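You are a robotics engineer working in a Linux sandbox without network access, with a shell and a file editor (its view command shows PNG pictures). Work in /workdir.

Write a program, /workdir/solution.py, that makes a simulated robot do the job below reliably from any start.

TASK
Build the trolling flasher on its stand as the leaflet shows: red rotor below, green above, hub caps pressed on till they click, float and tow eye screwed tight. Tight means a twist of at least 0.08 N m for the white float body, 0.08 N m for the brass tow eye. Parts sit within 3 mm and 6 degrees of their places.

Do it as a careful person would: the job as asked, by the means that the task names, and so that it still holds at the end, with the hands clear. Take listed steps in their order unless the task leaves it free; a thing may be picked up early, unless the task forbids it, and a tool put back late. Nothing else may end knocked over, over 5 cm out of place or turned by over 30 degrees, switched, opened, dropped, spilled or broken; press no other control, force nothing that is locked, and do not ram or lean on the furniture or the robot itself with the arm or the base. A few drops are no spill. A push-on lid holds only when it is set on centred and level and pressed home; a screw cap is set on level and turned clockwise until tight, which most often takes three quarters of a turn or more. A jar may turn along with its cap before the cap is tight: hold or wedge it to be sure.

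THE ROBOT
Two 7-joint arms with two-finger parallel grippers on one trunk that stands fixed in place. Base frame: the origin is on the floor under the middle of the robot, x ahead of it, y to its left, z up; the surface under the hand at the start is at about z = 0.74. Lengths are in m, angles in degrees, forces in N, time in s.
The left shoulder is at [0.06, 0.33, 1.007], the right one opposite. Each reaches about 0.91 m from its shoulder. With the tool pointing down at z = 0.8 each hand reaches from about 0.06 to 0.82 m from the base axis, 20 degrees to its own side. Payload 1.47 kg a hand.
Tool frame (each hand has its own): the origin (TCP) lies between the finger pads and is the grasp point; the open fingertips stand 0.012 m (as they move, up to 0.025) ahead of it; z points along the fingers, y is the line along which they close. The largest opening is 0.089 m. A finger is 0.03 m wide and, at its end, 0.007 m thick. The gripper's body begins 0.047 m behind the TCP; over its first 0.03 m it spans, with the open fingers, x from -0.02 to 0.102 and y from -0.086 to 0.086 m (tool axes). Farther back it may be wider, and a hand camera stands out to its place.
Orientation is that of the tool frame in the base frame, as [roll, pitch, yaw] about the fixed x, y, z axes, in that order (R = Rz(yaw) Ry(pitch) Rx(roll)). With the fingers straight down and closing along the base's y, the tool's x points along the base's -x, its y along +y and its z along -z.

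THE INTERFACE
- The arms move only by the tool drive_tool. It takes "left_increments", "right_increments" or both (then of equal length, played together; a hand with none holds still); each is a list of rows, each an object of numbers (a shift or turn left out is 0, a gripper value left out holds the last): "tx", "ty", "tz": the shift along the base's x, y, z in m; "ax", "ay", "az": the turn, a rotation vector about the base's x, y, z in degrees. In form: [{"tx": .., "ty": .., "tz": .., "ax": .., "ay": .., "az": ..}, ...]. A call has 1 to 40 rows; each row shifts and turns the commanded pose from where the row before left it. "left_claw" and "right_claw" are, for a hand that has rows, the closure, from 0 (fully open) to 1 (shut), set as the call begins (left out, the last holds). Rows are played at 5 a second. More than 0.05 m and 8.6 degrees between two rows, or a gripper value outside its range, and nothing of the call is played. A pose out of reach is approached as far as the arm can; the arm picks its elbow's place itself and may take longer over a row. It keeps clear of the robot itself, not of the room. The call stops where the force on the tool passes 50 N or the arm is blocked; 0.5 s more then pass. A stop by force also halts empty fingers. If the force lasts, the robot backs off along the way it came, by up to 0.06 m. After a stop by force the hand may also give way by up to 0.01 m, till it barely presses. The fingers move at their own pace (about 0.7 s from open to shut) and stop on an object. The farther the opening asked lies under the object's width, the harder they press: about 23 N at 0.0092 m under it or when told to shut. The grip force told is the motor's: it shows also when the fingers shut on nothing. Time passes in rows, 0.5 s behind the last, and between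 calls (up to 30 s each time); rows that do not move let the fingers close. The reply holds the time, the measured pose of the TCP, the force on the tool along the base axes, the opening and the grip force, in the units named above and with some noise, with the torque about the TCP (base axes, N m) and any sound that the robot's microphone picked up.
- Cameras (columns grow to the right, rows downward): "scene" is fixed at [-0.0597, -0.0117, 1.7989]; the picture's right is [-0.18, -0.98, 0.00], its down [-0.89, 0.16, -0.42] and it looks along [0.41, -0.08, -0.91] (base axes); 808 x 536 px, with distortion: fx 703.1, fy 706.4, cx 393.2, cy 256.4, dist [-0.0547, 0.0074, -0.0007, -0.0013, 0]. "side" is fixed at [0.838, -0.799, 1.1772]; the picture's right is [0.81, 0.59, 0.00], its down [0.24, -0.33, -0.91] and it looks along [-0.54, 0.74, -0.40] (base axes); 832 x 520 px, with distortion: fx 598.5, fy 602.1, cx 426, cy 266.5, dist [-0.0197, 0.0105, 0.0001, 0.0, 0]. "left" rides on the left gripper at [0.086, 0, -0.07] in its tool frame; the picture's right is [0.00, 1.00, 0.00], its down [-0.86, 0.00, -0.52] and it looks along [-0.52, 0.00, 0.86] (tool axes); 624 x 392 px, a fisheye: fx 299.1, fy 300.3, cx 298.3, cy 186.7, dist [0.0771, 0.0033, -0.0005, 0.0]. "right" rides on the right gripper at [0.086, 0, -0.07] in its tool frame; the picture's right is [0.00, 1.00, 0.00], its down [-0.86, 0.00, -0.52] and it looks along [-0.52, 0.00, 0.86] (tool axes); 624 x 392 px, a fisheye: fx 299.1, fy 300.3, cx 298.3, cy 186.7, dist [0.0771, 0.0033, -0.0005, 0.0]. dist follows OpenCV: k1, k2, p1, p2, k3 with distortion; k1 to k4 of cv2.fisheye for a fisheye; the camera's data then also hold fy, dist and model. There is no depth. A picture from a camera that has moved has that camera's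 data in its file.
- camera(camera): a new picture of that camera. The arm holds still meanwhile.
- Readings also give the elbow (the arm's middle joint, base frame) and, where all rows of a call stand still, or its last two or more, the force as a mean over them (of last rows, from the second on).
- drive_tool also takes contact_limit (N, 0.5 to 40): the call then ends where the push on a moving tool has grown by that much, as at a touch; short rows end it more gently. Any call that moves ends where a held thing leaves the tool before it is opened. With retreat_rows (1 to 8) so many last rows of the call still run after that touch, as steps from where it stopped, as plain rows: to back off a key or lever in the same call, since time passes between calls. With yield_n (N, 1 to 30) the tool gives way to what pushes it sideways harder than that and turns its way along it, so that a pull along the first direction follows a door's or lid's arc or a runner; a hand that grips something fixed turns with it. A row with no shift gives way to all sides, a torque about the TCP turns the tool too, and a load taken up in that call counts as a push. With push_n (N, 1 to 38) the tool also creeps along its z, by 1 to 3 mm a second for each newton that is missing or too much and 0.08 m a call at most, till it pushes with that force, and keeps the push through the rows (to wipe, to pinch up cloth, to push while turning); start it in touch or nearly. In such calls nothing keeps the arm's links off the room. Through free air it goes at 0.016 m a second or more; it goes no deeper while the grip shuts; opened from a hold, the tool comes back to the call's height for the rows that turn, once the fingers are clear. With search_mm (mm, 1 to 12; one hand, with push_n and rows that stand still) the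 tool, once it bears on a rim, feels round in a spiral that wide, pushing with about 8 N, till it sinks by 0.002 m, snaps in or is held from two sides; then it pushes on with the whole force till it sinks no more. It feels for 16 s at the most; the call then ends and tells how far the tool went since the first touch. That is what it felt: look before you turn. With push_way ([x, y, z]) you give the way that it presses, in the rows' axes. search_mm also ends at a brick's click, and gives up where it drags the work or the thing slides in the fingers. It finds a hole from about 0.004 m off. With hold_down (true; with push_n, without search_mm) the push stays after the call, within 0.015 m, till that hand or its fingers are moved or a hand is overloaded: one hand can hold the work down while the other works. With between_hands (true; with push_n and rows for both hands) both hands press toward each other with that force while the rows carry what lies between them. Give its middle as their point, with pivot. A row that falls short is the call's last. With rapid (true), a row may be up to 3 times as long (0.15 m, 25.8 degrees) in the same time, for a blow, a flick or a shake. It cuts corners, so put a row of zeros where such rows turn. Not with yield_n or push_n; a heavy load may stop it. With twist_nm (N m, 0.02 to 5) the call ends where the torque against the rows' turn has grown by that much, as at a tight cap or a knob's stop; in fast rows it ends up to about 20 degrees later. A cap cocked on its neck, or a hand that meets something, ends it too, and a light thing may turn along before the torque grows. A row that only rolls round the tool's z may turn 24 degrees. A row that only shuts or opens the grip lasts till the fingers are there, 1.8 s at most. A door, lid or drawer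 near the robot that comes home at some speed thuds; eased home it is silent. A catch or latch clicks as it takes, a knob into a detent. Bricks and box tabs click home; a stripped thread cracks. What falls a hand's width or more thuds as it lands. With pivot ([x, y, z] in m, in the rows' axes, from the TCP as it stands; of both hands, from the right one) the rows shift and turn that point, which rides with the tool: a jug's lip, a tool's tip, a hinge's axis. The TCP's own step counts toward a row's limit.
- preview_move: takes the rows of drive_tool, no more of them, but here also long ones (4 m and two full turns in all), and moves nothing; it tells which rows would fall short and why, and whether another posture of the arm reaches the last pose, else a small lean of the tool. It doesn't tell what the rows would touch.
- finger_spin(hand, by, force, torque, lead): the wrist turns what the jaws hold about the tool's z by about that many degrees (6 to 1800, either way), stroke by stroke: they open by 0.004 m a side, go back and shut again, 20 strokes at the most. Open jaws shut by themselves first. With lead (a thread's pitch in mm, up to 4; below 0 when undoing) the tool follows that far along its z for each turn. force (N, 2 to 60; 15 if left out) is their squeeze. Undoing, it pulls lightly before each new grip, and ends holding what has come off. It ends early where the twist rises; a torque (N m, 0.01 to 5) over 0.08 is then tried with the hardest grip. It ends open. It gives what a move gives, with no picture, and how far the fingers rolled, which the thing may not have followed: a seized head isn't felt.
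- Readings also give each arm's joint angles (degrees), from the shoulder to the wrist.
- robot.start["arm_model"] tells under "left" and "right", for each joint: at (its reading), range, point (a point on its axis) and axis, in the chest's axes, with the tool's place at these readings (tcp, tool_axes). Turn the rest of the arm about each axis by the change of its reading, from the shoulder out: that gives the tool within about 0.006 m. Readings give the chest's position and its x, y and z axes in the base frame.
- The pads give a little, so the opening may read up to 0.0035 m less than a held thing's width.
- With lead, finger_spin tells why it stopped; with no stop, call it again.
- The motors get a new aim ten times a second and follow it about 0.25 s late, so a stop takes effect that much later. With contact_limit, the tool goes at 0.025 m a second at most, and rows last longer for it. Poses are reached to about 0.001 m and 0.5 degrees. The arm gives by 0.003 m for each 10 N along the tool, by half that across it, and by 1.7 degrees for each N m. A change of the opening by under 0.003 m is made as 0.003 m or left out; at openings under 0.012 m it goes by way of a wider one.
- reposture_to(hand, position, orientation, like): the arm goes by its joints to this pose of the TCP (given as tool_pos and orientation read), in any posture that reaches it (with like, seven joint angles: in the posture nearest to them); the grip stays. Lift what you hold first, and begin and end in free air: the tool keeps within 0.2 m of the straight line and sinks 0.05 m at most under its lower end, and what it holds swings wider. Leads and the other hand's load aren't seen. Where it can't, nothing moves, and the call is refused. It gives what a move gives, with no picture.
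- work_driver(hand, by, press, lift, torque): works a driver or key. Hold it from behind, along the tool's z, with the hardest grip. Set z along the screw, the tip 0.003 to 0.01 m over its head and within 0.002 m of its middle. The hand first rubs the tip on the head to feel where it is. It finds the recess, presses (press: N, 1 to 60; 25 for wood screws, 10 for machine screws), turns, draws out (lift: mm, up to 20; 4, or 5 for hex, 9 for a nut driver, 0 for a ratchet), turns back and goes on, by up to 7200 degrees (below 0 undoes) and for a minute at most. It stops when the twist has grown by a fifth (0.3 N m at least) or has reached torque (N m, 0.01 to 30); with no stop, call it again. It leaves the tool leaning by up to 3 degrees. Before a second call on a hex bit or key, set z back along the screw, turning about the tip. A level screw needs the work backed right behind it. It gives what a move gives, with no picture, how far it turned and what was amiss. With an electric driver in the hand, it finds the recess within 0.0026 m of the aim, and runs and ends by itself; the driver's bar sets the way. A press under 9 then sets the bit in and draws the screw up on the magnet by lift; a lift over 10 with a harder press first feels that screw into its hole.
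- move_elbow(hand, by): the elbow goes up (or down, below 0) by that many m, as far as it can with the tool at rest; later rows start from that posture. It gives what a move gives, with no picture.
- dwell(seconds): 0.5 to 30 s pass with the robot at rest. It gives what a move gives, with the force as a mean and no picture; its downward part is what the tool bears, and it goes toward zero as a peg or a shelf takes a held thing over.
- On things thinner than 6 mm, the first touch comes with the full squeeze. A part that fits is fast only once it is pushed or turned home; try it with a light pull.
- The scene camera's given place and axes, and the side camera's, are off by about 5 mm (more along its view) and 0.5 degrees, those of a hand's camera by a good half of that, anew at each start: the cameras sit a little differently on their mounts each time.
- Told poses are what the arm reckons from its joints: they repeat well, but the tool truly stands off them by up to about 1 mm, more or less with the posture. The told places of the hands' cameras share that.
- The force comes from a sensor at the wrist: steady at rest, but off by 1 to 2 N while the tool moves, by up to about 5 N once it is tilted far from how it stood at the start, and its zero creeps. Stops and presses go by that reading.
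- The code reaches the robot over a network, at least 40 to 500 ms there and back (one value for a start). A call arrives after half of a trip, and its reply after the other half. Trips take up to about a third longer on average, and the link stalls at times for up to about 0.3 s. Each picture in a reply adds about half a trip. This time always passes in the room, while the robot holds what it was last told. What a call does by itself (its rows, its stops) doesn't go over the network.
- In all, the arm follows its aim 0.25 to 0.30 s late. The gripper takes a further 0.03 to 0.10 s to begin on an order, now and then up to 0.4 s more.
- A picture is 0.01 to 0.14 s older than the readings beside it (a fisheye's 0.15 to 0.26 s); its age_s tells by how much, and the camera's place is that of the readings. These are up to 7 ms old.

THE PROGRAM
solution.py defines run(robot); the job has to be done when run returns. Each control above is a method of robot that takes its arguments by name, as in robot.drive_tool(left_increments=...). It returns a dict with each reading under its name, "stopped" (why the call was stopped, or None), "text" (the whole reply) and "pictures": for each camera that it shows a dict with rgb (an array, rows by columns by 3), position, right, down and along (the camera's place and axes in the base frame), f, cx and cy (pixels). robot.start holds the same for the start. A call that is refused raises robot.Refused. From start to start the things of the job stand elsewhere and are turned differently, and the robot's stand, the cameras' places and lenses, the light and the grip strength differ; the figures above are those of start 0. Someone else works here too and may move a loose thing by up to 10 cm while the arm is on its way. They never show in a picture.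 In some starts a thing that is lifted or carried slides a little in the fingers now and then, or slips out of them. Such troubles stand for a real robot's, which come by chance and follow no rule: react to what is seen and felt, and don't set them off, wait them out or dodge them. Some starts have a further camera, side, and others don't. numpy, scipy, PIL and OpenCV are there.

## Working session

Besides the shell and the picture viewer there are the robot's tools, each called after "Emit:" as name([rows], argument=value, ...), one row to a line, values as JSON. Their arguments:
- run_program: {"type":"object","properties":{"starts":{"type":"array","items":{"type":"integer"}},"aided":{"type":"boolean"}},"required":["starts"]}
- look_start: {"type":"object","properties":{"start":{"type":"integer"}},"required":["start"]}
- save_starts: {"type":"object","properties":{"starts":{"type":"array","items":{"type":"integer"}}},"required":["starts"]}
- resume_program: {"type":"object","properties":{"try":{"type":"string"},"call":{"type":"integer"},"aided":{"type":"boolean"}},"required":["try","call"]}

Start 0 reads:
time: 0.0
left_tool_pos: [0.4624, -0.0161, 1.0713]
left_orientation: [-180.0, 0.0, 180.0]
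left_wrist_force: [0.0, 0.0, 0.0]
left_moment: [0.0, 0.0, 0.0]
left_opening: 0.0889
left_grasp_force: 0.0
left_joint angles: [25.9, 11.0, 16.9, 86.8, -3.2, 82.7, -137.1]
left_elbow: [0.1481, 0.2701, 1.285]
right_tool_pos: [0.3902, -0.4977, 1.0632]
right_orientation: [-180.0, -0.1, -179.9]
right_wrist_force: [0.0, 0.0, 0.0]
right_moment: [0.0, 0.0, 0.0]
right_opening: 0.0889
right_grasp_force: 0.1
right_joint angles: [-68.1, -26.1, 32.8, 121.7, 13.9, 81.0, 139.7]
right_elbow: [0.0531, -0.237, 1.2899]
chest position: [0.0, 0.0001, 1.0071]
chest axes: [[1.0, 0.0, 0.0], [0.0, 1.0, 0.0], [0.0, 0.0, 1.0]]
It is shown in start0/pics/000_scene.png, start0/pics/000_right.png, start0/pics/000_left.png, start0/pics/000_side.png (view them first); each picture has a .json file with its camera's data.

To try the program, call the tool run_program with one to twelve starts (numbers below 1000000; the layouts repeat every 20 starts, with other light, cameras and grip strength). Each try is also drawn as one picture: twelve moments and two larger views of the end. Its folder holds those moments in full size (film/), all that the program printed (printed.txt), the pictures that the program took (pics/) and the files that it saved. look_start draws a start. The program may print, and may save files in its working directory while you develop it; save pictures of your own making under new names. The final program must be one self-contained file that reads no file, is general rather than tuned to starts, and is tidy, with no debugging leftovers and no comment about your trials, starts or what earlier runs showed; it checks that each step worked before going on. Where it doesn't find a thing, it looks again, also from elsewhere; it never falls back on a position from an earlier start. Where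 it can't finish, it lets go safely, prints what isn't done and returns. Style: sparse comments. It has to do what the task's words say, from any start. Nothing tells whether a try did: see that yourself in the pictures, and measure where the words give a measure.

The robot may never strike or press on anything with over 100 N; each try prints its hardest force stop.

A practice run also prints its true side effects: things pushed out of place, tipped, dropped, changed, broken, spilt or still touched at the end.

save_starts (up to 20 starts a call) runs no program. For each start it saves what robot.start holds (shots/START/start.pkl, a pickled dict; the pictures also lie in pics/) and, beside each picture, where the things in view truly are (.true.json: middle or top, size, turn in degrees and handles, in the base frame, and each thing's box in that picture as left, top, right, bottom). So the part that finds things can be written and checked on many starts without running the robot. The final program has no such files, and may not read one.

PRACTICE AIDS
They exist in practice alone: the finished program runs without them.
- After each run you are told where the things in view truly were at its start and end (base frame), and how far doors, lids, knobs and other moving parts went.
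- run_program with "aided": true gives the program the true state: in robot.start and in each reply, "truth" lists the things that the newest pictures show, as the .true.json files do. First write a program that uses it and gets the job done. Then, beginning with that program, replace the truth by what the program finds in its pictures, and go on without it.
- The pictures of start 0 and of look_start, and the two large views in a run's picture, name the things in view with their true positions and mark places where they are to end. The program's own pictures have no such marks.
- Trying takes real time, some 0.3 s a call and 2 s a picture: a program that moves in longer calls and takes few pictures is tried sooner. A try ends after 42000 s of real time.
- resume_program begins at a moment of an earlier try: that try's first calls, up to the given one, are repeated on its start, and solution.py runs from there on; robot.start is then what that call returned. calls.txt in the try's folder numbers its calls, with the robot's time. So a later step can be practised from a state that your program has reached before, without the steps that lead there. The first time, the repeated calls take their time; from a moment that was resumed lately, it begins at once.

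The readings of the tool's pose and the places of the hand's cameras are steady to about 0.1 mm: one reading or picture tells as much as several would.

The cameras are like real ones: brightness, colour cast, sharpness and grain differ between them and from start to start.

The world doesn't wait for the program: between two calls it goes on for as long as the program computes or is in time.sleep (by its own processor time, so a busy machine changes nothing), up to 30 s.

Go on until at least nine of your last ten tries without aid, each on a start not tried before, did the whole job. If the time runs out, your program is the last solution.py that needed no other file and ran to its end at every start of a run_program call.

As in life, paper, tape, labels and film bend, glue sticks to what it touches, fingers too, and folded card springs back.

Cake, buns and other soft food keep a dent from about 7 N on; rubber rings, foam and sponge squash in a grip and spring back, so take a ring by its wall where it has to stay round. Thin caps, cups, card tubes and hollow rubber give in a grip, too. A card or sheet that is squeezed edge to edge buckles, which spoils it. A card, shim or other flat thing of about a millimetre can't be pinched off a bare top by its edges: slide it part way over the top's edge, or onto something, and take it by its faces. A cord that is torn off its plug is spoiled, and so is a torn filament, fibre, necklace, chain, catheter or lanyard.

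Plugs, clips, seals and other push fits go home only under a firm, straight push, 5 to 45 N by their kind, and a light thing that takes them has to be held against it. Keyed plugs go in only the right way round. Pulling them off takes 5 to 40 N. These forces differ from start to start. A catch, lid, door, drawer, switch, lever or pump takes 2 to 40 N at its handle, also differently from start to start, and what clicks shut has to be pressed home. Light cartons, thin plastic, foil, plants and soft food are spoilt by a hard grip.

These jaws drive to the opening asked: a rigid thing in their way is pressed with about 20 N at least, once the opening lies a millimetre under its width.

```bash
cd /workdir; ls -laR . | head -50; cat start0/pics/*.json; nproc; free -g
```

```text
.:
total 16
drwxr-xr-x  4 agent agent 4096 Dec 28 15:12 .
drwxr-xr-x 22 root  root  4096 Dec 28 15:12 ..
drwxr-xr-x  2 agent agent 4096 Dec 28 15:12 pics
drwxr-xr-x  3 agent agent 4096 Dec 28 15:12 start0

./pics:
total 8
drwxr-xr-x 2 agent agent 4096 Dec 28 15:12 .
drwxr-xr-x 4 agent agent 4096 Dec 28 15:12 ..

./start0:
total 12
drwxr-xr-x 3 agent agent 4096 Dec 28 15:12 .
drwxr-xr-x 4 agent agent 4096 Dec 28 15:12 ..
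drwxr-xr-x 2 agent agent 4096 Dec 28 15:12 pics

./start0/pics:
total 1980
drwxr-xr-x 2 agent agent   4096 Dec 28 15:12 .
drwxr-xr-x 3 agent agent   4096 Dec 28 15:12 ..
-rw-r--r-- 1 agent agent    269 Jan  1  1970 000_left.json
-rw-r--r-- 1 agent agent 396944 Jan  1  1970 000_left.png
-rw-r--r-- 1 agent agent    269 Jan  1  1970 000_right.json
-rw-r--r-- 1 agent agent 392937 Jan  1  1970 000_right.png
-rw-r--r-- 1 agent agent    279 Jan  1  1970 000_scene.json
-rw-r--r-- 1 agent agent 563546 Jan  1  1970 000_scene.png
-rw-r--r-- 1 agent agent    269 Jan  1  1970 000_side.json
-rw-r--r-- 1 agent agent 643126 Jan  1  1970 000_side.png
{"position": [0.375, -0.0161, 1.1416], "right": [-0.0001, 1.0, 0.0006], "down": [0.8559, -0.0002, 0.5171], "along": [0.5171, 0.0006, -0.8559], "f": 299.1, "cx": 298.3, "cy": 186.7, "fy": 300.3, "dist": [0.0771, 0.0033, -0.0005, 0.0], "model": "fisheye", "age_s": 0.219}{"position": [0.3035, -0.497, 1.1341], "right": [-0.0023, 1.0, -0.0012], "down": [0.8565, 0.0026, 0.5162], "along": [0.5162, 0.0001, -0.8565], "f": 299.1, "cx": 298.3, "cy": 186.7, "fy": 300.3, "dist": [0.0771, 0.0033, -0.0005, 0.0], "model": "fisheye", "age_s": 0.175}{"position": [-0.0597, -0.0117, 1.7989], "right": [-0.1796, -0.9837, 0.0], "down": [-0.893, 0.163, -0.4195], "along": [0.4126, -0.0753, -0.9078], "f": 703.1, "cx": 393.2, "cy": 256.4, "fy": 706.4, "dist": [-0.0547, 0.0074, -0.0007, -0.0013, 0], "model": "radial", "age_s": 0.019}{"position": [0.838, -0.799, 1.1772], "right": [0.81, 0.5864, 0.0], "down": [0.2374, -0.3279, -0.9144], "along": [-0.5362, 0.7407, -0.4048], "f": 598.5, "cx": 426.0, "cy": 266.5, "fy": 602.1, "dist": [-0.0197, 0.0105, 0.0001, 0.0, 0], "model": "radial", "age_s": 0.028}2
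               total        used        free      shared  buff/cache   available
Mem:               3           0           3           0           0           3
Swap:              0           0           0
```

View /workdir/start0/pics/000_scene.png

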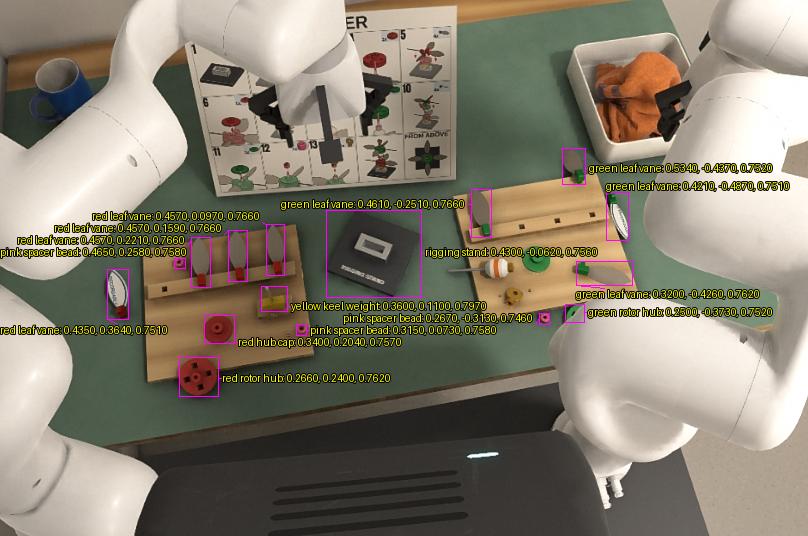

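View /workdir/start0/pics/000_right.png

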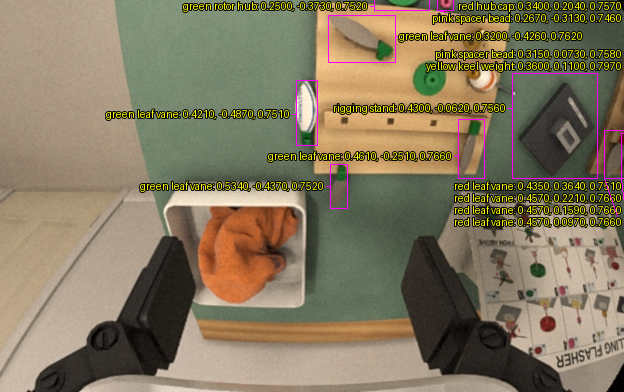

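View /workdir/start0/pics/000_left.png

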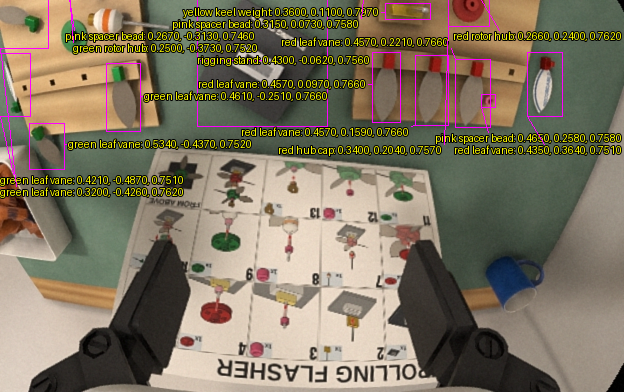

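View /workdir/start0/pics/000_side.png

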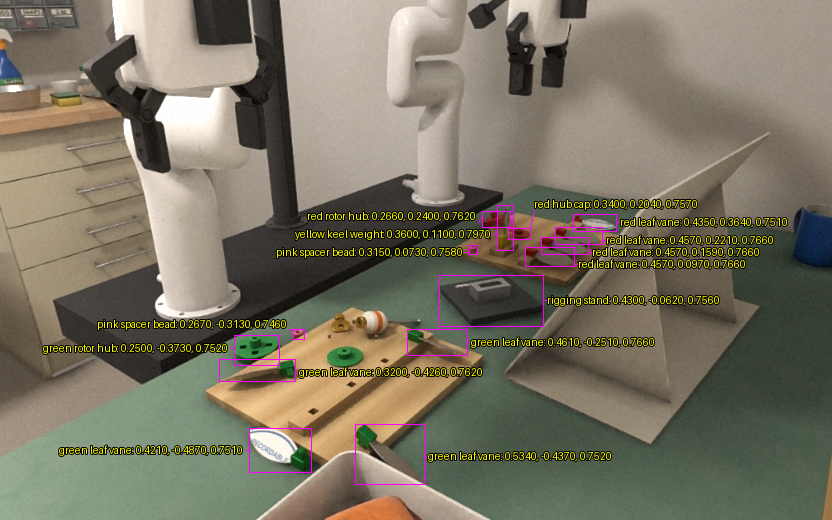

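Emit:
save_starts(starts=[0,1,2,3,4,5,6,7,8,9,10,11,12,13,14,15,16,17,18,19])

```text
shots/0: start.pkl, pics/000_scene.true.json, pics/000_right.true.json, pics/000_left.true.json, pics/000_side.true.json
shots/1: start.pkl, pics/000_scene.true.json, pics/000_right.true.json, pics/000_left.true.json, pics/000_side.true.json
shots/2: start.pkl, pics/000_scene.true.json, pics/000_right.true.json, pics/000_left.true.json, pics/000_side.true.json
shots/3: start.pkl, pics/000_scene.true.json, pics/000_right.true.json, pics/000_left.true.json, pics/000_side.true.json
shots/4: start.pkl, pics/000_scene.true.json, pics/000_right.true.json, pics/000_left.true.json, pics/000_side.true.json
shots/5: start.pkl, pics/000_scene.true.json, pics/000_right.true.json, pics/000_left.true.json, pics/000_side.true.json
shots/6: start.pkl, pics/000_scene.true.json, pics/000_right.true.json, pics/000_left.true.json, pics/000_side.true.json
shots/7: start.pkl, pics/000_scene.true.json, pics/000_right.true.json, pics/000_left.true.json, pics/000_side.true.json
shots/8: start.pkl, pics/000_scene.true.json, pics/000_right.true.json, pics/000_left.true.json, pics/000_side.true.json
shots/9: start.pkl, pics/000_scene.true.json, pics/000_right.true.json, pics/000_left.true.json, pics/000_side.true.json
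shots/10: start.pkl, pics/000_scene.true.json, pics/000_right.true.json, pics/000_left.true.json, pics/000_side.true.json
shots/11: start.pkl, pics/000_scene.true.json, pics/000_right.true.json, pics/000_left.true.json, pics/000_side.true.json
shots/12: start.pkl, pics/000_scene.true.json, pics/000_right.true.json, pics/000_left.true.json, pics/000_side.true.json
shots/13: start.pkl, pics/000_scene.true.json, pics/000_right.true.json, pics/000_left.true.json, pics/000_side.true.json
shots/14: start.pkl, pics/000_scene.true.json, pics/000_right.true.json, pics/000_left.true.json, pics/000_side.true.json
shots/15: start.pkl, pics/000_scene.true.json, pics/000_right.true.json, pics/000_left.true.json, pics/000_side.true.json
shots/16: start.pkl, pics/000_scene.true.json, pics/000_right.true.json, pics/000_left.true.json, pics/000_side.true.json
shots/17: start.pkl, pics/000_scene.true.json, pics/000_right.true.json, pics/000_left.true.json, pics/000_side.true.json
shots/18: start.pkl, pics/000_scene.true.json, pics/000_right.true.json, pics/000_left.true.json, pics/000_side.true.json
shots/19: start.pkl, pics/000_scene.true.json, pics/000_right.true.json, pics/000_left.true.json, pics/000_side.true.json
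```

```bash
cd /workdir; ls -R shots/0 shots/1; cat shots/0/pics/000_scene.true.json; python3 -c "
import pickle
s=pickle.load(open('shots/0/start.pkl','rb'))
for k,v in s.items():
    if k!='pictures': print(k,':',v)
for k,v in s['pictures'].items():
    print(k,{a:(b if a!='rgb' else b.shape) for a,b in v.items()})
"; python3 -V; pip list 2>/dev/null
```

```text
shots/0:
pics
start.pkl

shots/0/pics:
000_left.json
000_left.png
000_left.true.json
000_right.json
000_right.png
000_right.true.json
000_scene.json
000_scene.png
000_scene.true.json
000_side.json
000_side.png
000_side.true.json

shots/1:
pics
start.pkl

shots/1/pics:
000_left.json
000_left.png
000_left.true.json
000_right.json
000_right.png
000_right.true.json
000_scene.json
000_scene.png
000_scene.true.json
000_side.json
000_side.png
000_side.true.json
{"time_s": 0.0, "things": [{"name": "rigging stand", "centre": [0.43, -0.062, 0.756], "size": [0.12, 0.12, 0.033], "yaw": -123.0, "tilt": 0, "foot_top_z": [0.74, 0.773], "box": [326, 210, 421, 297]}, {"name": "yellow keel weight", "centre": [0.36, 0.11, 0.797], "size": [0.036, 0.012, 0.087], "yaw": -90.0, "tilt": 0, "foot_top_z": [0.754, 0.841], "box": [261, 286, 287, 311]}, {"name": "pink spacer bead", "centre": [0.465, 0.258, 0.758], "size": [0.015, 0.015, 0.012], "yaw": 100.0, "tilt": 0, "foot_top_z": [0.752, 0.764], "box": [174, 258, 185, 268]}, {"name": "pink spacer bead", "centre": [0.315, 0.073, 0.758], "size": [0.015, 0.015, 0.012], "yaw": -104.0, "tilt": 0, "foot_top_z": [0.752, 0.764], "box": [296, 324, 306, 335]}, {"name": "pink spacer bead", "centre": [0.267, -0.313, 0.746], "size": [0.015, 0.015, 0.012], "yaw": -74.0, "tilt": 0, "foot_top_z": [0.74, 0.752], "box": [539, 313, 549, 324]}, {"name": "red rotor hub", "centre": [0.266, 0.24, 0.762], "size":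 [0.056, 0.056, 0.024], "yaw": 7.0, "tilt": 21, "foot_top_z": [0.739, 0.784], "box": [179, 357, 218, 396]}, {"name": "red leaf vane", "centre": [0.435, 0.364, 0.751], "size": [0.089, 0.027, 0.024], "yaw": 10.0, "tilt": 174, "foot_top_z": [0.737, 0.764], "box": [107, 269, 128, 319]}, {"name": "red leaf vane", "centre": [0.457, 0.221, 0.766], "size": [0.089, 0.027, 0.024], "yaw": 0.0, "tilt": 0, "foot_top_z": [0.754, 0.778], "box": [191, 237, 210, 287]}, {"name": "red leaf vane", "centre": [0.457, 0.159, 0.766], "size": [0.089, 0.027, 0.024], "yaw": 0.0, "tilt": 0, "foot_top_z": [0.754, 0.778], "box": [228, 230, 247, 281]}, {"name": "red leaf vane", "centre": [0.457, 0.097, 0.766], "size": [0.089, 0.027, 0.024], "yaw": 0.0, "tilt": 0, "foot_top_z": [0.754, 0.778], "box": [266, 224, 284, 275]}, {"name": "green rotor hub", "centre": [0.25, -0.373, 0.752], "size": [0.056, 0.056, 0.024], "yaw": 136.0, "tilt": 0, "foot_top_z": [0.74, 0.764], "box": [565, 304, 584, 322]}, {"name": "green leaf vane", "centre": [0.461, -0.251, 0.766], "size": [0.089, 0.027, 0.024], "yaw": 0.0, "tilt": 0, "foot_top_z": [0.754, 0.778], "box": [471, 189, 491, 237]}, {"name": "green leaf vane", "centre": [0.421, -0.487, 0.751], "size": [0.089, 0.027, 0.024], "yaw": -180.0, "tilt": 175, "foot_top_z": [0.737, 0.764], "box": [606, 192, 628, 240]}, {"name": "green leaf vane", "centre": [0.32, -0.426, 0.762], "size": [0.089, 0.027, 0.024], "yaw": -116.0, "tilt": 74, "foot_top_z": [0.742, 0.781], "box": [576, 261, 632, 285]}, {"name": "green leaf vane", "centre": [0.534, -0.437, 0.752], "size": [0.089, 0.027, 0.024], "yaw": 0.0, "tilt": 20, "foot_top_z": [0.726, 0.778], "box": [562, 148, 585, 184]}, {"name": "red hub cap", "centre": [0.34, 0.204, 0.757], "size": [0.047, 0.047, 0.011], "yaw": -90.0, "tilt":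 0, "foot_top_z": [0.752, 0.763], "box": [204, 315, 234, 343]}]}stopped : None
text : time: 0.0
left_tool_pos: [0.4624, -0.0161, 1.0713]
left_orientation: [-180.0, 0.0, 180.0]
left_wrist_force: [0.0, 0.0, 0.0]
left_moment: [0.0, 0.0, 0.0]
left_opening: 0.0889
left_grasp_force: 0.0
left_joint angles: [25.9, 11.0, 16.9, 86.8, -3.2, 82.7, -137.1]
left_elbow: [0.1481, 0.2701, 1.285]
right_tool_pos: [0.3902, -0.4977, 1.0632]
right_orientation: [-180.0, -0.1, -179.9]
right_wrist_force: [0.0, 0.0, 0.0]
right_moment: [0.0, 0.0, 0.0]
right_opening: 0.0889
right_grasp_force: 0.1
right_joint angles: [-68.1, -26.1, 32.8, 121.7, 13.9, 81.0, 139.7]
right_elbow: [0.0531, -0.237, 1.2899]
chest position: [0.0, 0.0001, 1.0071]
chest axes: [[1.0, 0.0, 0.0], [0.0, 1.0, 0.0], [0.0, 0.0, 1.0]]
time : 0.0
left_tool_pos : [0.4624, -0.0161, 1.0713]
left_orientation : [-180.0, 0.0, 180.0]
left_wrist_force : [0.0, 0.0, 0.0]
left_moment : [0.0, 0.0, 0.0]
left_opening : 0.0889
left_grasp_force : 0.0
left_joint angles : [25.9, 11.0, 16.9, 86.8, -3.2, 82.7, -137.1]
left_elbow : [0.1481, 0.2701, 1.285]
right_tool_pos : [0.3902, -0.4977, 1.0632]
right_orientation : [-180.0, -0.1, -179.9]
right_wrist_force : [0.0, 0.0, 0.0]
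right_moment : [0.0, 0.0, 0.0]
right_opening : 0.0889
right_grasp_force : 0.1
right_joint angles : [-68.1, -26.1, 32.8, 121.7, 13.9, 81.0, 139.7]
right_elbow : [0.0531, -0.237, 1.2899]
chest position : [0.0, 0.0001, 1.0071]
chest axes : [[1.0, 0.0, 0.0], [0.0, 1.0, 0.0], [0.0, 0.0, 1.0]]
arm_model : {'left': {'at': [25.86, 11.01, 16.95, 86.77, -3.24, 82.74, -137.1], 'range': [[-175.0, 175.0], [-116.0, 118.0], [-175.0, 175.0], [-3.0, 181.0], [-175.0, 175.0], [-95.0, 178.0], [-175.0, 175.0]], 'point': [[0.06, 0.33, 0.0], [0.06, 0.33, 0.0], [0.1104, 0.3056, 0.2876], [0.1481, 0.2703, 0.278], [0.407, 0.0355, 0.3112], [0.407, 0.0355, 0.3112], [0.4626, -0.0162, 0.2141]], 'axis': [[0.0, 0.0, -1.0], [0.4361, 0.8999, 0.0], [-0.1719, 0.0833, -0.9816], [0.6746, 0.736, -0.0557], [-0.7264, 0.6754, 0.1272], [0.681, 0.7323, 0.0003], [0.0003, -0.0008, 1.0]], 'slides': [False, False, False, False, False, False, False], 'tcp': [0.4626, -0.0161, 0.0643], 'tool_axes': [[-1.0, 0.0004, 0.0003], [0.0004, 1.0, 0.0008], [-0.0003, 0.0008, -1.0]]}, 'right': {'at': [-68.06, -26.08, 32.82, 121.65, 13.88, 81.0, 139.71], 'range': [[-175.0, 175.0], [-116.0, 118.0], [-175.0, 175.0], [-3.0, 181.0], [-175.0, 175.0], [-95.0, 178.0], [-175.0, 175.0]], 'point': [[0.06, -0.33, 0.0], [0.06, -0.33, 0.0], [0.0119, -0.2105, 0.2632], [0.0531, -0.2367, 0.2826], [0.3325, -0.4483, 0.3031], [0.3325, -0.4483, 0.3031], [0.3904, -0.4975, 0.2061]], 'axis': [[0.0, 0.0, 1.0], [0.9276, 0.3737, 0.0], [-0.1642, 0.4077, 0.8982], [0.5976, 0.7656, -0.2383], [0.7543, -0.6375, -0.1569], [0.6454, 0.7639, -0.0014], [-0.0013, -0.0008, -1.0]], 'slides': [False, False, False, False, False, False, False], 'tcp': [0.3902, -0.4976, 0.0563], 'tool_axes': [[-1.0, -0.0017, 0.0013], [-0.0017, 1.0, -0.0008], [-0.0013, -0.0008, -1.0]]}}
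scene {'position': array([-0.0597, -0.0117,  1.7989]), 'right': array([-0.1796, -0.9837,  0.    ]), 'down': array([-0.893 ,  0.163 , -0.4195]), 'along': array([ 0.4126, -0.0753, -0.9078]), 'f': 703.1, 'cx': 393.2, 'cy': 256.4, 'fy': 706.4, 'dist': array([-0.0547,  0.0074, -0.0007, -0.0013,  0.    ]), 'model': 'radial', 'age_s': 0.019, 'rgb': (536, 808, 3)}
right {'position': array([ 0.3035, -0.497 ,  1.1341]), 'right': array([-0.0023,  1.    , -0.0012]), 'down': array([0.8565, 0.0026, 0.5162]), 'along': array([ 5.162e-01,  1.000e-04, -8.565e-01]), 'f': 299.1, 'cx': 298.3, 'cy': 186.7, 'fy': 300.3, 'dist': array([ 0.0771,  0.0033, -0.0005,  0.    ]), 'model': 'fisheye', 'age_s': 0.175, 'rgb': (392, 624, 3)}
left {'position': array([ 0.375 , -0.0161,  1.1416]), 'right': array([-1.e-04,  1.e+00,  6.e-04]), 'down': array([ 8.559e-01, -2.000e-04,  5.171e-01]), 'along': array([ 5.171e-01,  6.000e-04, -8.559e-01]), 'f': 299.1, 'cx': 298.3, 'cy': 186.7, 'fy': 300.3, 'dist': array([ 0.0771,  0.0033, -0.0005,  0.    ]), 'model': 'fisheye', 'age_s': 0.219, 'rgb': (392, 624, 3)}
side {'position': array([ 0.838 , -0.799 ,  1.1772]), 'right': array([0.81  , 0.5864, 0.    ]), 'down': array([ 0.2374, -0.3279, -0.9144]), 'along': array([-0.5362,  0.7407, -0.4048]), 'f': 598.5, 'cx': 426.0, 'cy': 266.5, 'fy': 602.1, 'dist': array([-0.0197,  0.0105,  0.0001,  0.    ,  0.    ]), 'model': 'radial', 'age_s': 0.028, 'rgb': (520, 832, 3)}
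Python 3.13.15
```

```bash
cd /workdir; python3 -c "
import cv2, numpy, scipy, PIL; print(cv2.__version__, numpy.__version__, scipy.__version__, PIL.__version__)
import importlib
for m in ['torch','sklearn','matplotlib','numba','mujoco','skimage']:
    try: importlib.import_module(m); print(m,'ok')
    except Exception as e: print(m,'no')
"; which gcc g++ cc clang; mkdir -p tmp; python3 -c "
import json,glob
for s in range(20):
    d={}
    for f in glob.glob(f'shots/{s}/pics/*.true.json'):
        for t in json.load(open(f))['things']:
            d[(t['name'],tuple(t['centre']))]=t
    print('START',s, [f.split('_')[-1][:-10] for f in glob.glob(f'shots/{s}/pics/*.true.json')])
    for k in sorted(d):
        t=d[k]
        if s<4: print('  ',t['name'],t['centre'],t['size'],t['yaw'],t['tilt'],t['foot_top_z'],{a:b for a,b in t.items() if a not in ('name','centre','size','yaw','tilt','foot_top_z','box')})
"
```

```text
4.12.0 2.3.5 1.16.1 12.3.0
torch no
sklearn no
matplotlib no
numba no
mujoco ok
skimage no
START 0 ['side', 'scene', 'right', 'left']
   green leaf vane [0.32, -0.426, 0.762] [0.089, 0.027, 0.024] -116.0 74 [0.742, 0.781] {}
   green leaf vane [0.421, -0.487, 0.751] [0.089, 0.027, 0.024] -180.0 175 [0.737, 0.764] {}
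   green leaf vane [0.461, -0.251, 0.766] [0.089, 0.027, 0.024] 0.0 0 [0.754, 0.778] {}
   green leaf vane [0.534, -0.437, 0.752] [0.089, 0.027, 0.024] 0.0 20 [0.726, 0.778] {}
   green rotor hub [0.25, -0.373, 0.752] [0.056, 0.056, 0.024] 136.0 0 [0.74, 0.764] {}
   pink spacer bead [0.267, -0.313, 0.746] [0.015, 0.015, 0.012] -74.0 0 [0.74, 0.752] {}
   pink spacer bead [0.315, 0.073, 0.758] [0.015, 0.015, 0.012] -104.0 0 [0.752, 0.764] {}
   pink spacer bead [0.465, 0.258, 0.758] [0.015, 0.015, 0.012] 100.0 0 [0.752, 0.764] {}
   red hub cap [0.34, 0.204, 0.757] [0.047, 0.047, 0.011] -90.0 0 [0.752, 0.763] {}
   red leaf vane [0.435, 0.364, 0.751] [0.089, 0.027, 0.024] 10.0 174 [0.737, 0.764] {}
   red leaf vane [0.457, 0.097, 0.766] [0.089, 0.027, 0.024] 0.0 0 [0.754, 0.778] {}
   red leaf vane [0.457, 0.159, 0.766] [0.089, 0.027, 0.024] 0.0 0 [0.754, 0.778] {}
   red leaf vane [0.457, 0.221, 0.766] [0.089, 0.027, 0.024] 0.0 0 [0.754, 0.778] {}
   red rotor hub [0.266, 0.24, 0.762] [0.056, 0.056, 0.024] 7.0 21 [0.739, 0.784] {}
   rigging stand [0.43, -0.062, 0.756] [0.12, 0.12, 0.033] -123.0 0 [0.74, 0.773] {}
   yellow keel weight [0.36, 0.11, 0.797] [0.036, 0.012, 0.087] -90.0 0 [0.754, 0.841] {}
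START 1 ['side', 'scene', 'right', 'left']
   green leaf vane [0.243, -0.31, 0.75] [0.089, 0.027, 0.024] -89.0 74 [0.73, 0.769] {}
   green leaf vane [0.384, -0.159, 0.762] [0.089, 0.027, 0.024] -45.0 77 [0.743, 0.782] {}
   green leaf vane [0.457, -0.243, 0.766] [0.089, 0.027, 0.024] 0.0 0 [0.754, 0.778] {}
   green leaf vane [0.457, -0.057, 0.766] [0.089, 0.027, 0.024] 0.0 0 [0.754, 0.778] {}
   green rotor hub [0.359, -0.276, 0.764] [0.056, 0.056, 0.024] -40.0 0 [0.752, 0.776] {}
   pink spacer bead [0.282, 0.552, 0.746] [0.015, 0.015, 0.012] 120.0 0 [0.74, 0.752] {}
   pink spacer bead [0.294, -0.033, 0.758] [0.015, 0.015, 0.012] -170.0 0 [0.752, 0.764] {}
   pink spacer bead [0.325, 0.205, 0.746] [0.015, 0.015, 0.012] 16.0 0 [0.74, 0.752] {}
   red hub cap [0.34, 0.404, 0.757] [0.047, 0.047, 0.011] -90.0 0 [0.752, 0.763] {}
   red leaf vane [0.359, 0.56, 0.75] [0.089, 0.027, 0.024] 145.0 74 [0.73, 0.769] {}
   red leaf vane [0.403, 0.246, 0.752] [0.089, 0.027, 0.024] -83.0 20 [0.726, 0.778] {}
   red leaf vane [0.456, 0.421, 0.766] [0.089, 0.027, 0.024] 0.0 0 [0.754, 0.778] {}
   red leaf vane [0.484, 0.547, 0.752] [0.089, 0.027, 0.024] 54.0 20 [0.726, 0.778] {}
   red rotor hub [0.34, 0.478, 0.764] [0.056, 0.056, 0.024] -90.0 0 [0.752, 0.776] {}
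   rigging stand [0.407, 0.09, 0.756] [0.12, 0.12, 0.033] 78.0 0 [0.74, 0.773] {}
   yellow keel weight [0.331, 0.247, 0.783] [0.036, 0.012, 0.087] -171.0 0 [0.74, 0.827] {}
START 2 ['side', 'scene', 'right', 'left']
   green leaf vane [0.522, -0.306, 0.764] [0.089, 0.027, 0.024] -8.0 83 [0.744, 0.784] {}
   green leaf vane [0.556, -0.247, 0.772] [0.089, 0.027, 0.024] 4.0 69 [0.742, 0.802] {}
   green leaf vane [0.607, -0.107, 0.766] [0.089, 0.027, 0.024] 0.0 0 [0.754, 0.778] {}
   green leaf vane [0.674, -0.263, 0.752] [0.089, 0.027, 0.024] 24.0 20 [0.726, 0.778] {}
   green rotor hub [0.468, -0.219, 0.764] [0.056, 0.056, 0.024] -5.0 0 [0.752, 0.776] {}
   pink spacer bead [0.393, 0.284, 0.746] [0.015, 0.015, 0.012] 179.0 180 [0.74, 0.752] {}
   pink spacer bead [0.458, 0.093, 0.746] [0.015, 0.015, 0.012] -159.0 0 [0.74, 0.752] {}
   pink spacer bead [0.476, -0.104, 0.758] [0.015, 0.015, 0.012] -7.0 0 [0.752, 0.764] {}
   red hub cap [0.49, 0.354, 0.757] [0.047, 0.047, 0.011] -90.0 0 [0.752, 0.763] {}
   red leaf vane [0.522, 0.258, 0.77] [0.089, 0.027, 0.024] 89.0 10 [0.751, 0.79] {}
   red leaf vane [0.606, 0.309, 0.766] [0.089, 0.027, 0.024] 0.0 0 [0.754, 0.778] {}
   red leaf vane [0.606, 0.371, 0.766] [0.089, 0.027, 0.024] 0.0 0 [0.754, 0.778] {}
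   red leaf vane [0.606, 0.433, 0.766] [0.089, 0.027, 0.024] 0.0 0 [0.754, 0.778] {}
   red rotor hub [0.49, 0.485, 0.76] [0.056, 0.056, 0.024] 110.0 17 [0.738, 0.782] {}
   rigging stand [0.574, 0.037, 0.756] [0.12, 0.12, 0.033] 75.0 0 [0.74, 0.773] {}
   yellow keel weight [0.522, 0.16, 0.783] [0.036, 0.012, 0.087] 129.0 0 [0.74, 0.827] {}
START 3 ['side', 'scene', 'right', 'left']
   green leaf vane [0.224, -0.215, 0.75] [0.089, 0.027, 0.024] -105.0 119 [0.733, 0.768] {}
   green leaf vane [0.438, -0.334, 0.752] [0.089, 0.027, 0.024] -105.0 20 [0.725, 0.779] {}
   green leaf vane [0.457, -0.107, 0.766] [0.089, 0.027, 0.024] 0.0 0 [0.754, 0.778] {}
   green leaf vane [0.501, -0.189, 0.761] [0.089, 0.027, 0.024] 54.0 75 [0.742, 0.779] {}
   green rotor hub [0.34, -0.288, 0.764] [0.056, 0.056, 0.024] -90.0 0 [0.752, 0.776] {}
   pink spacer bead [0.285, -0.103, 0.758] [0.015, 0.015, 0.012] -169.0 0 [0.752, 0.764] {}
   pink spacer bead [0.388, 0.303, 0.758] [0.015, 0.015, 0.012] -107.0 0 [0.752, 0.764] {}
   pink spacer bead [0.421, 0.189, 0.746] [0.015, 0.015, 0.012] -146.0 0 [0.74, 0.752] {}
   red hub cap [0.34, 0.354, 0.757] [0.047, 0.047, 0.011] -90.0 0 [0.752, 0.763] {}
   red leaf vane [0.282, 0.511, 0.75] [0.089, 0.027, 0.024] 147.0 74 [0.73, 0.769] {}
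   red leaf vane [0.456, 0.247, 0.766] [0.089, 0.027, 0.024] 0.0 0 [0.754, 0.778] {}
   red leaf vane [0.456, 0.309, 0.766] [0.089, 0.027, 0.024] 0.0 0 [0.754, 0.778] {}
   red leaf vane [0.456, 0.371, 0.766] [0.089, 0.027, 0.024] 0.0 0 [0.754, 0.778] {}
   red rotor hub [0.361, 0.445, 0.764] [0.056, 0.056, 0.024] -178.0 0 [0.752, 0.776] {}
   rigging stand [0.337, 0.042, 0.756] [0.12, 0.12, 0.033] 111.0 0 [0.74, 0.773] {}
   yellow keel weight [0.35, 0.211, 0.795] [0.036, 0.012, 0.087] -19.0 0 [0.752, 0.839] {}
START 4 ['side', 'scene', 'right', 'left']
START 5 ['side', 'scene', 'right', 'left']
START 6 ['side', 'scene', 'right', 'left']
START 7 ['side', 'scene', 'right', 'left']
START 8 ['side', 'scene', 'right', 'left']
START 9 ['side', 'scene', 'right', 'left']
START 10 ['side', 'scene', 'right', 'left']
START 11 ['side', 'scene', 'right', 'left']
START 12 ['side', 'scene', 'right', 'left']
START 13 ['side', 'scene', 'right', 'left']
START 14 ['side', 'scene', 'right', 'left']
START 15 ['side', 'scene', 'right', 'left']
START 16 ['side', 'scene', 'right', 'left']
START 17 ['side', 'scene', 'right', 'left']
START 18 ['side', 'scene', 'right', 'left']
START 19 ['side', 'scene', 'right', 'left']which: no gcc in (/usr/local/sbin:/usr/local/bin:/usr/sbin:/usr/bin:/sbin:/bin)
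which: no g++ in (/usr/local/sbin:/usr/local/bin:/usr/sbin:/usr/bin:/sbin:/bin)
which: no cc in (/usr/local/sbin:/usr/local/bin:/usr/sbin:/usr/bin:/sbin:/bin)
which: no clang in (/usr/local/sbin:/usr/local/bin:/usr/sbin:/usr/bin:/sbin:/bin)
```

```bash
cd /workdir; python3 -c "
import cv2,numpy as np
for k in range(0,20,4):
    ims=[cv2.imread(f'shots/{s}/pics/000_scene.png') for s in range(k,k+4)]
    print([i.shape for i in ims])
    ims=[cv2.resize(i,(808,536)) for i in ims]
    cv2.imwrite(f'tmp/m{k}.png',np.vstack([np.hstack(ims[:2]),np.hstack(ims[2:])]))
"
```

```text
[(536, 808, 3), (536, 808, 3), (536, 808, 3), (536, 808, 3)]
[(536, 808, 3), (536, 808, 3), (536, 808, 3), (536, 808, 3)]
[(536, 808, 3), (536, 808, 3), (536, 808, 3), (536, 808, 3)]
[(536, 808, 3), (536, 808, 3), (536, 808, 3), (536, 808, 3)]
[(536, 808, 3), (536, 808, 3), (536, 808, 3), (536, 808, 3)]
```

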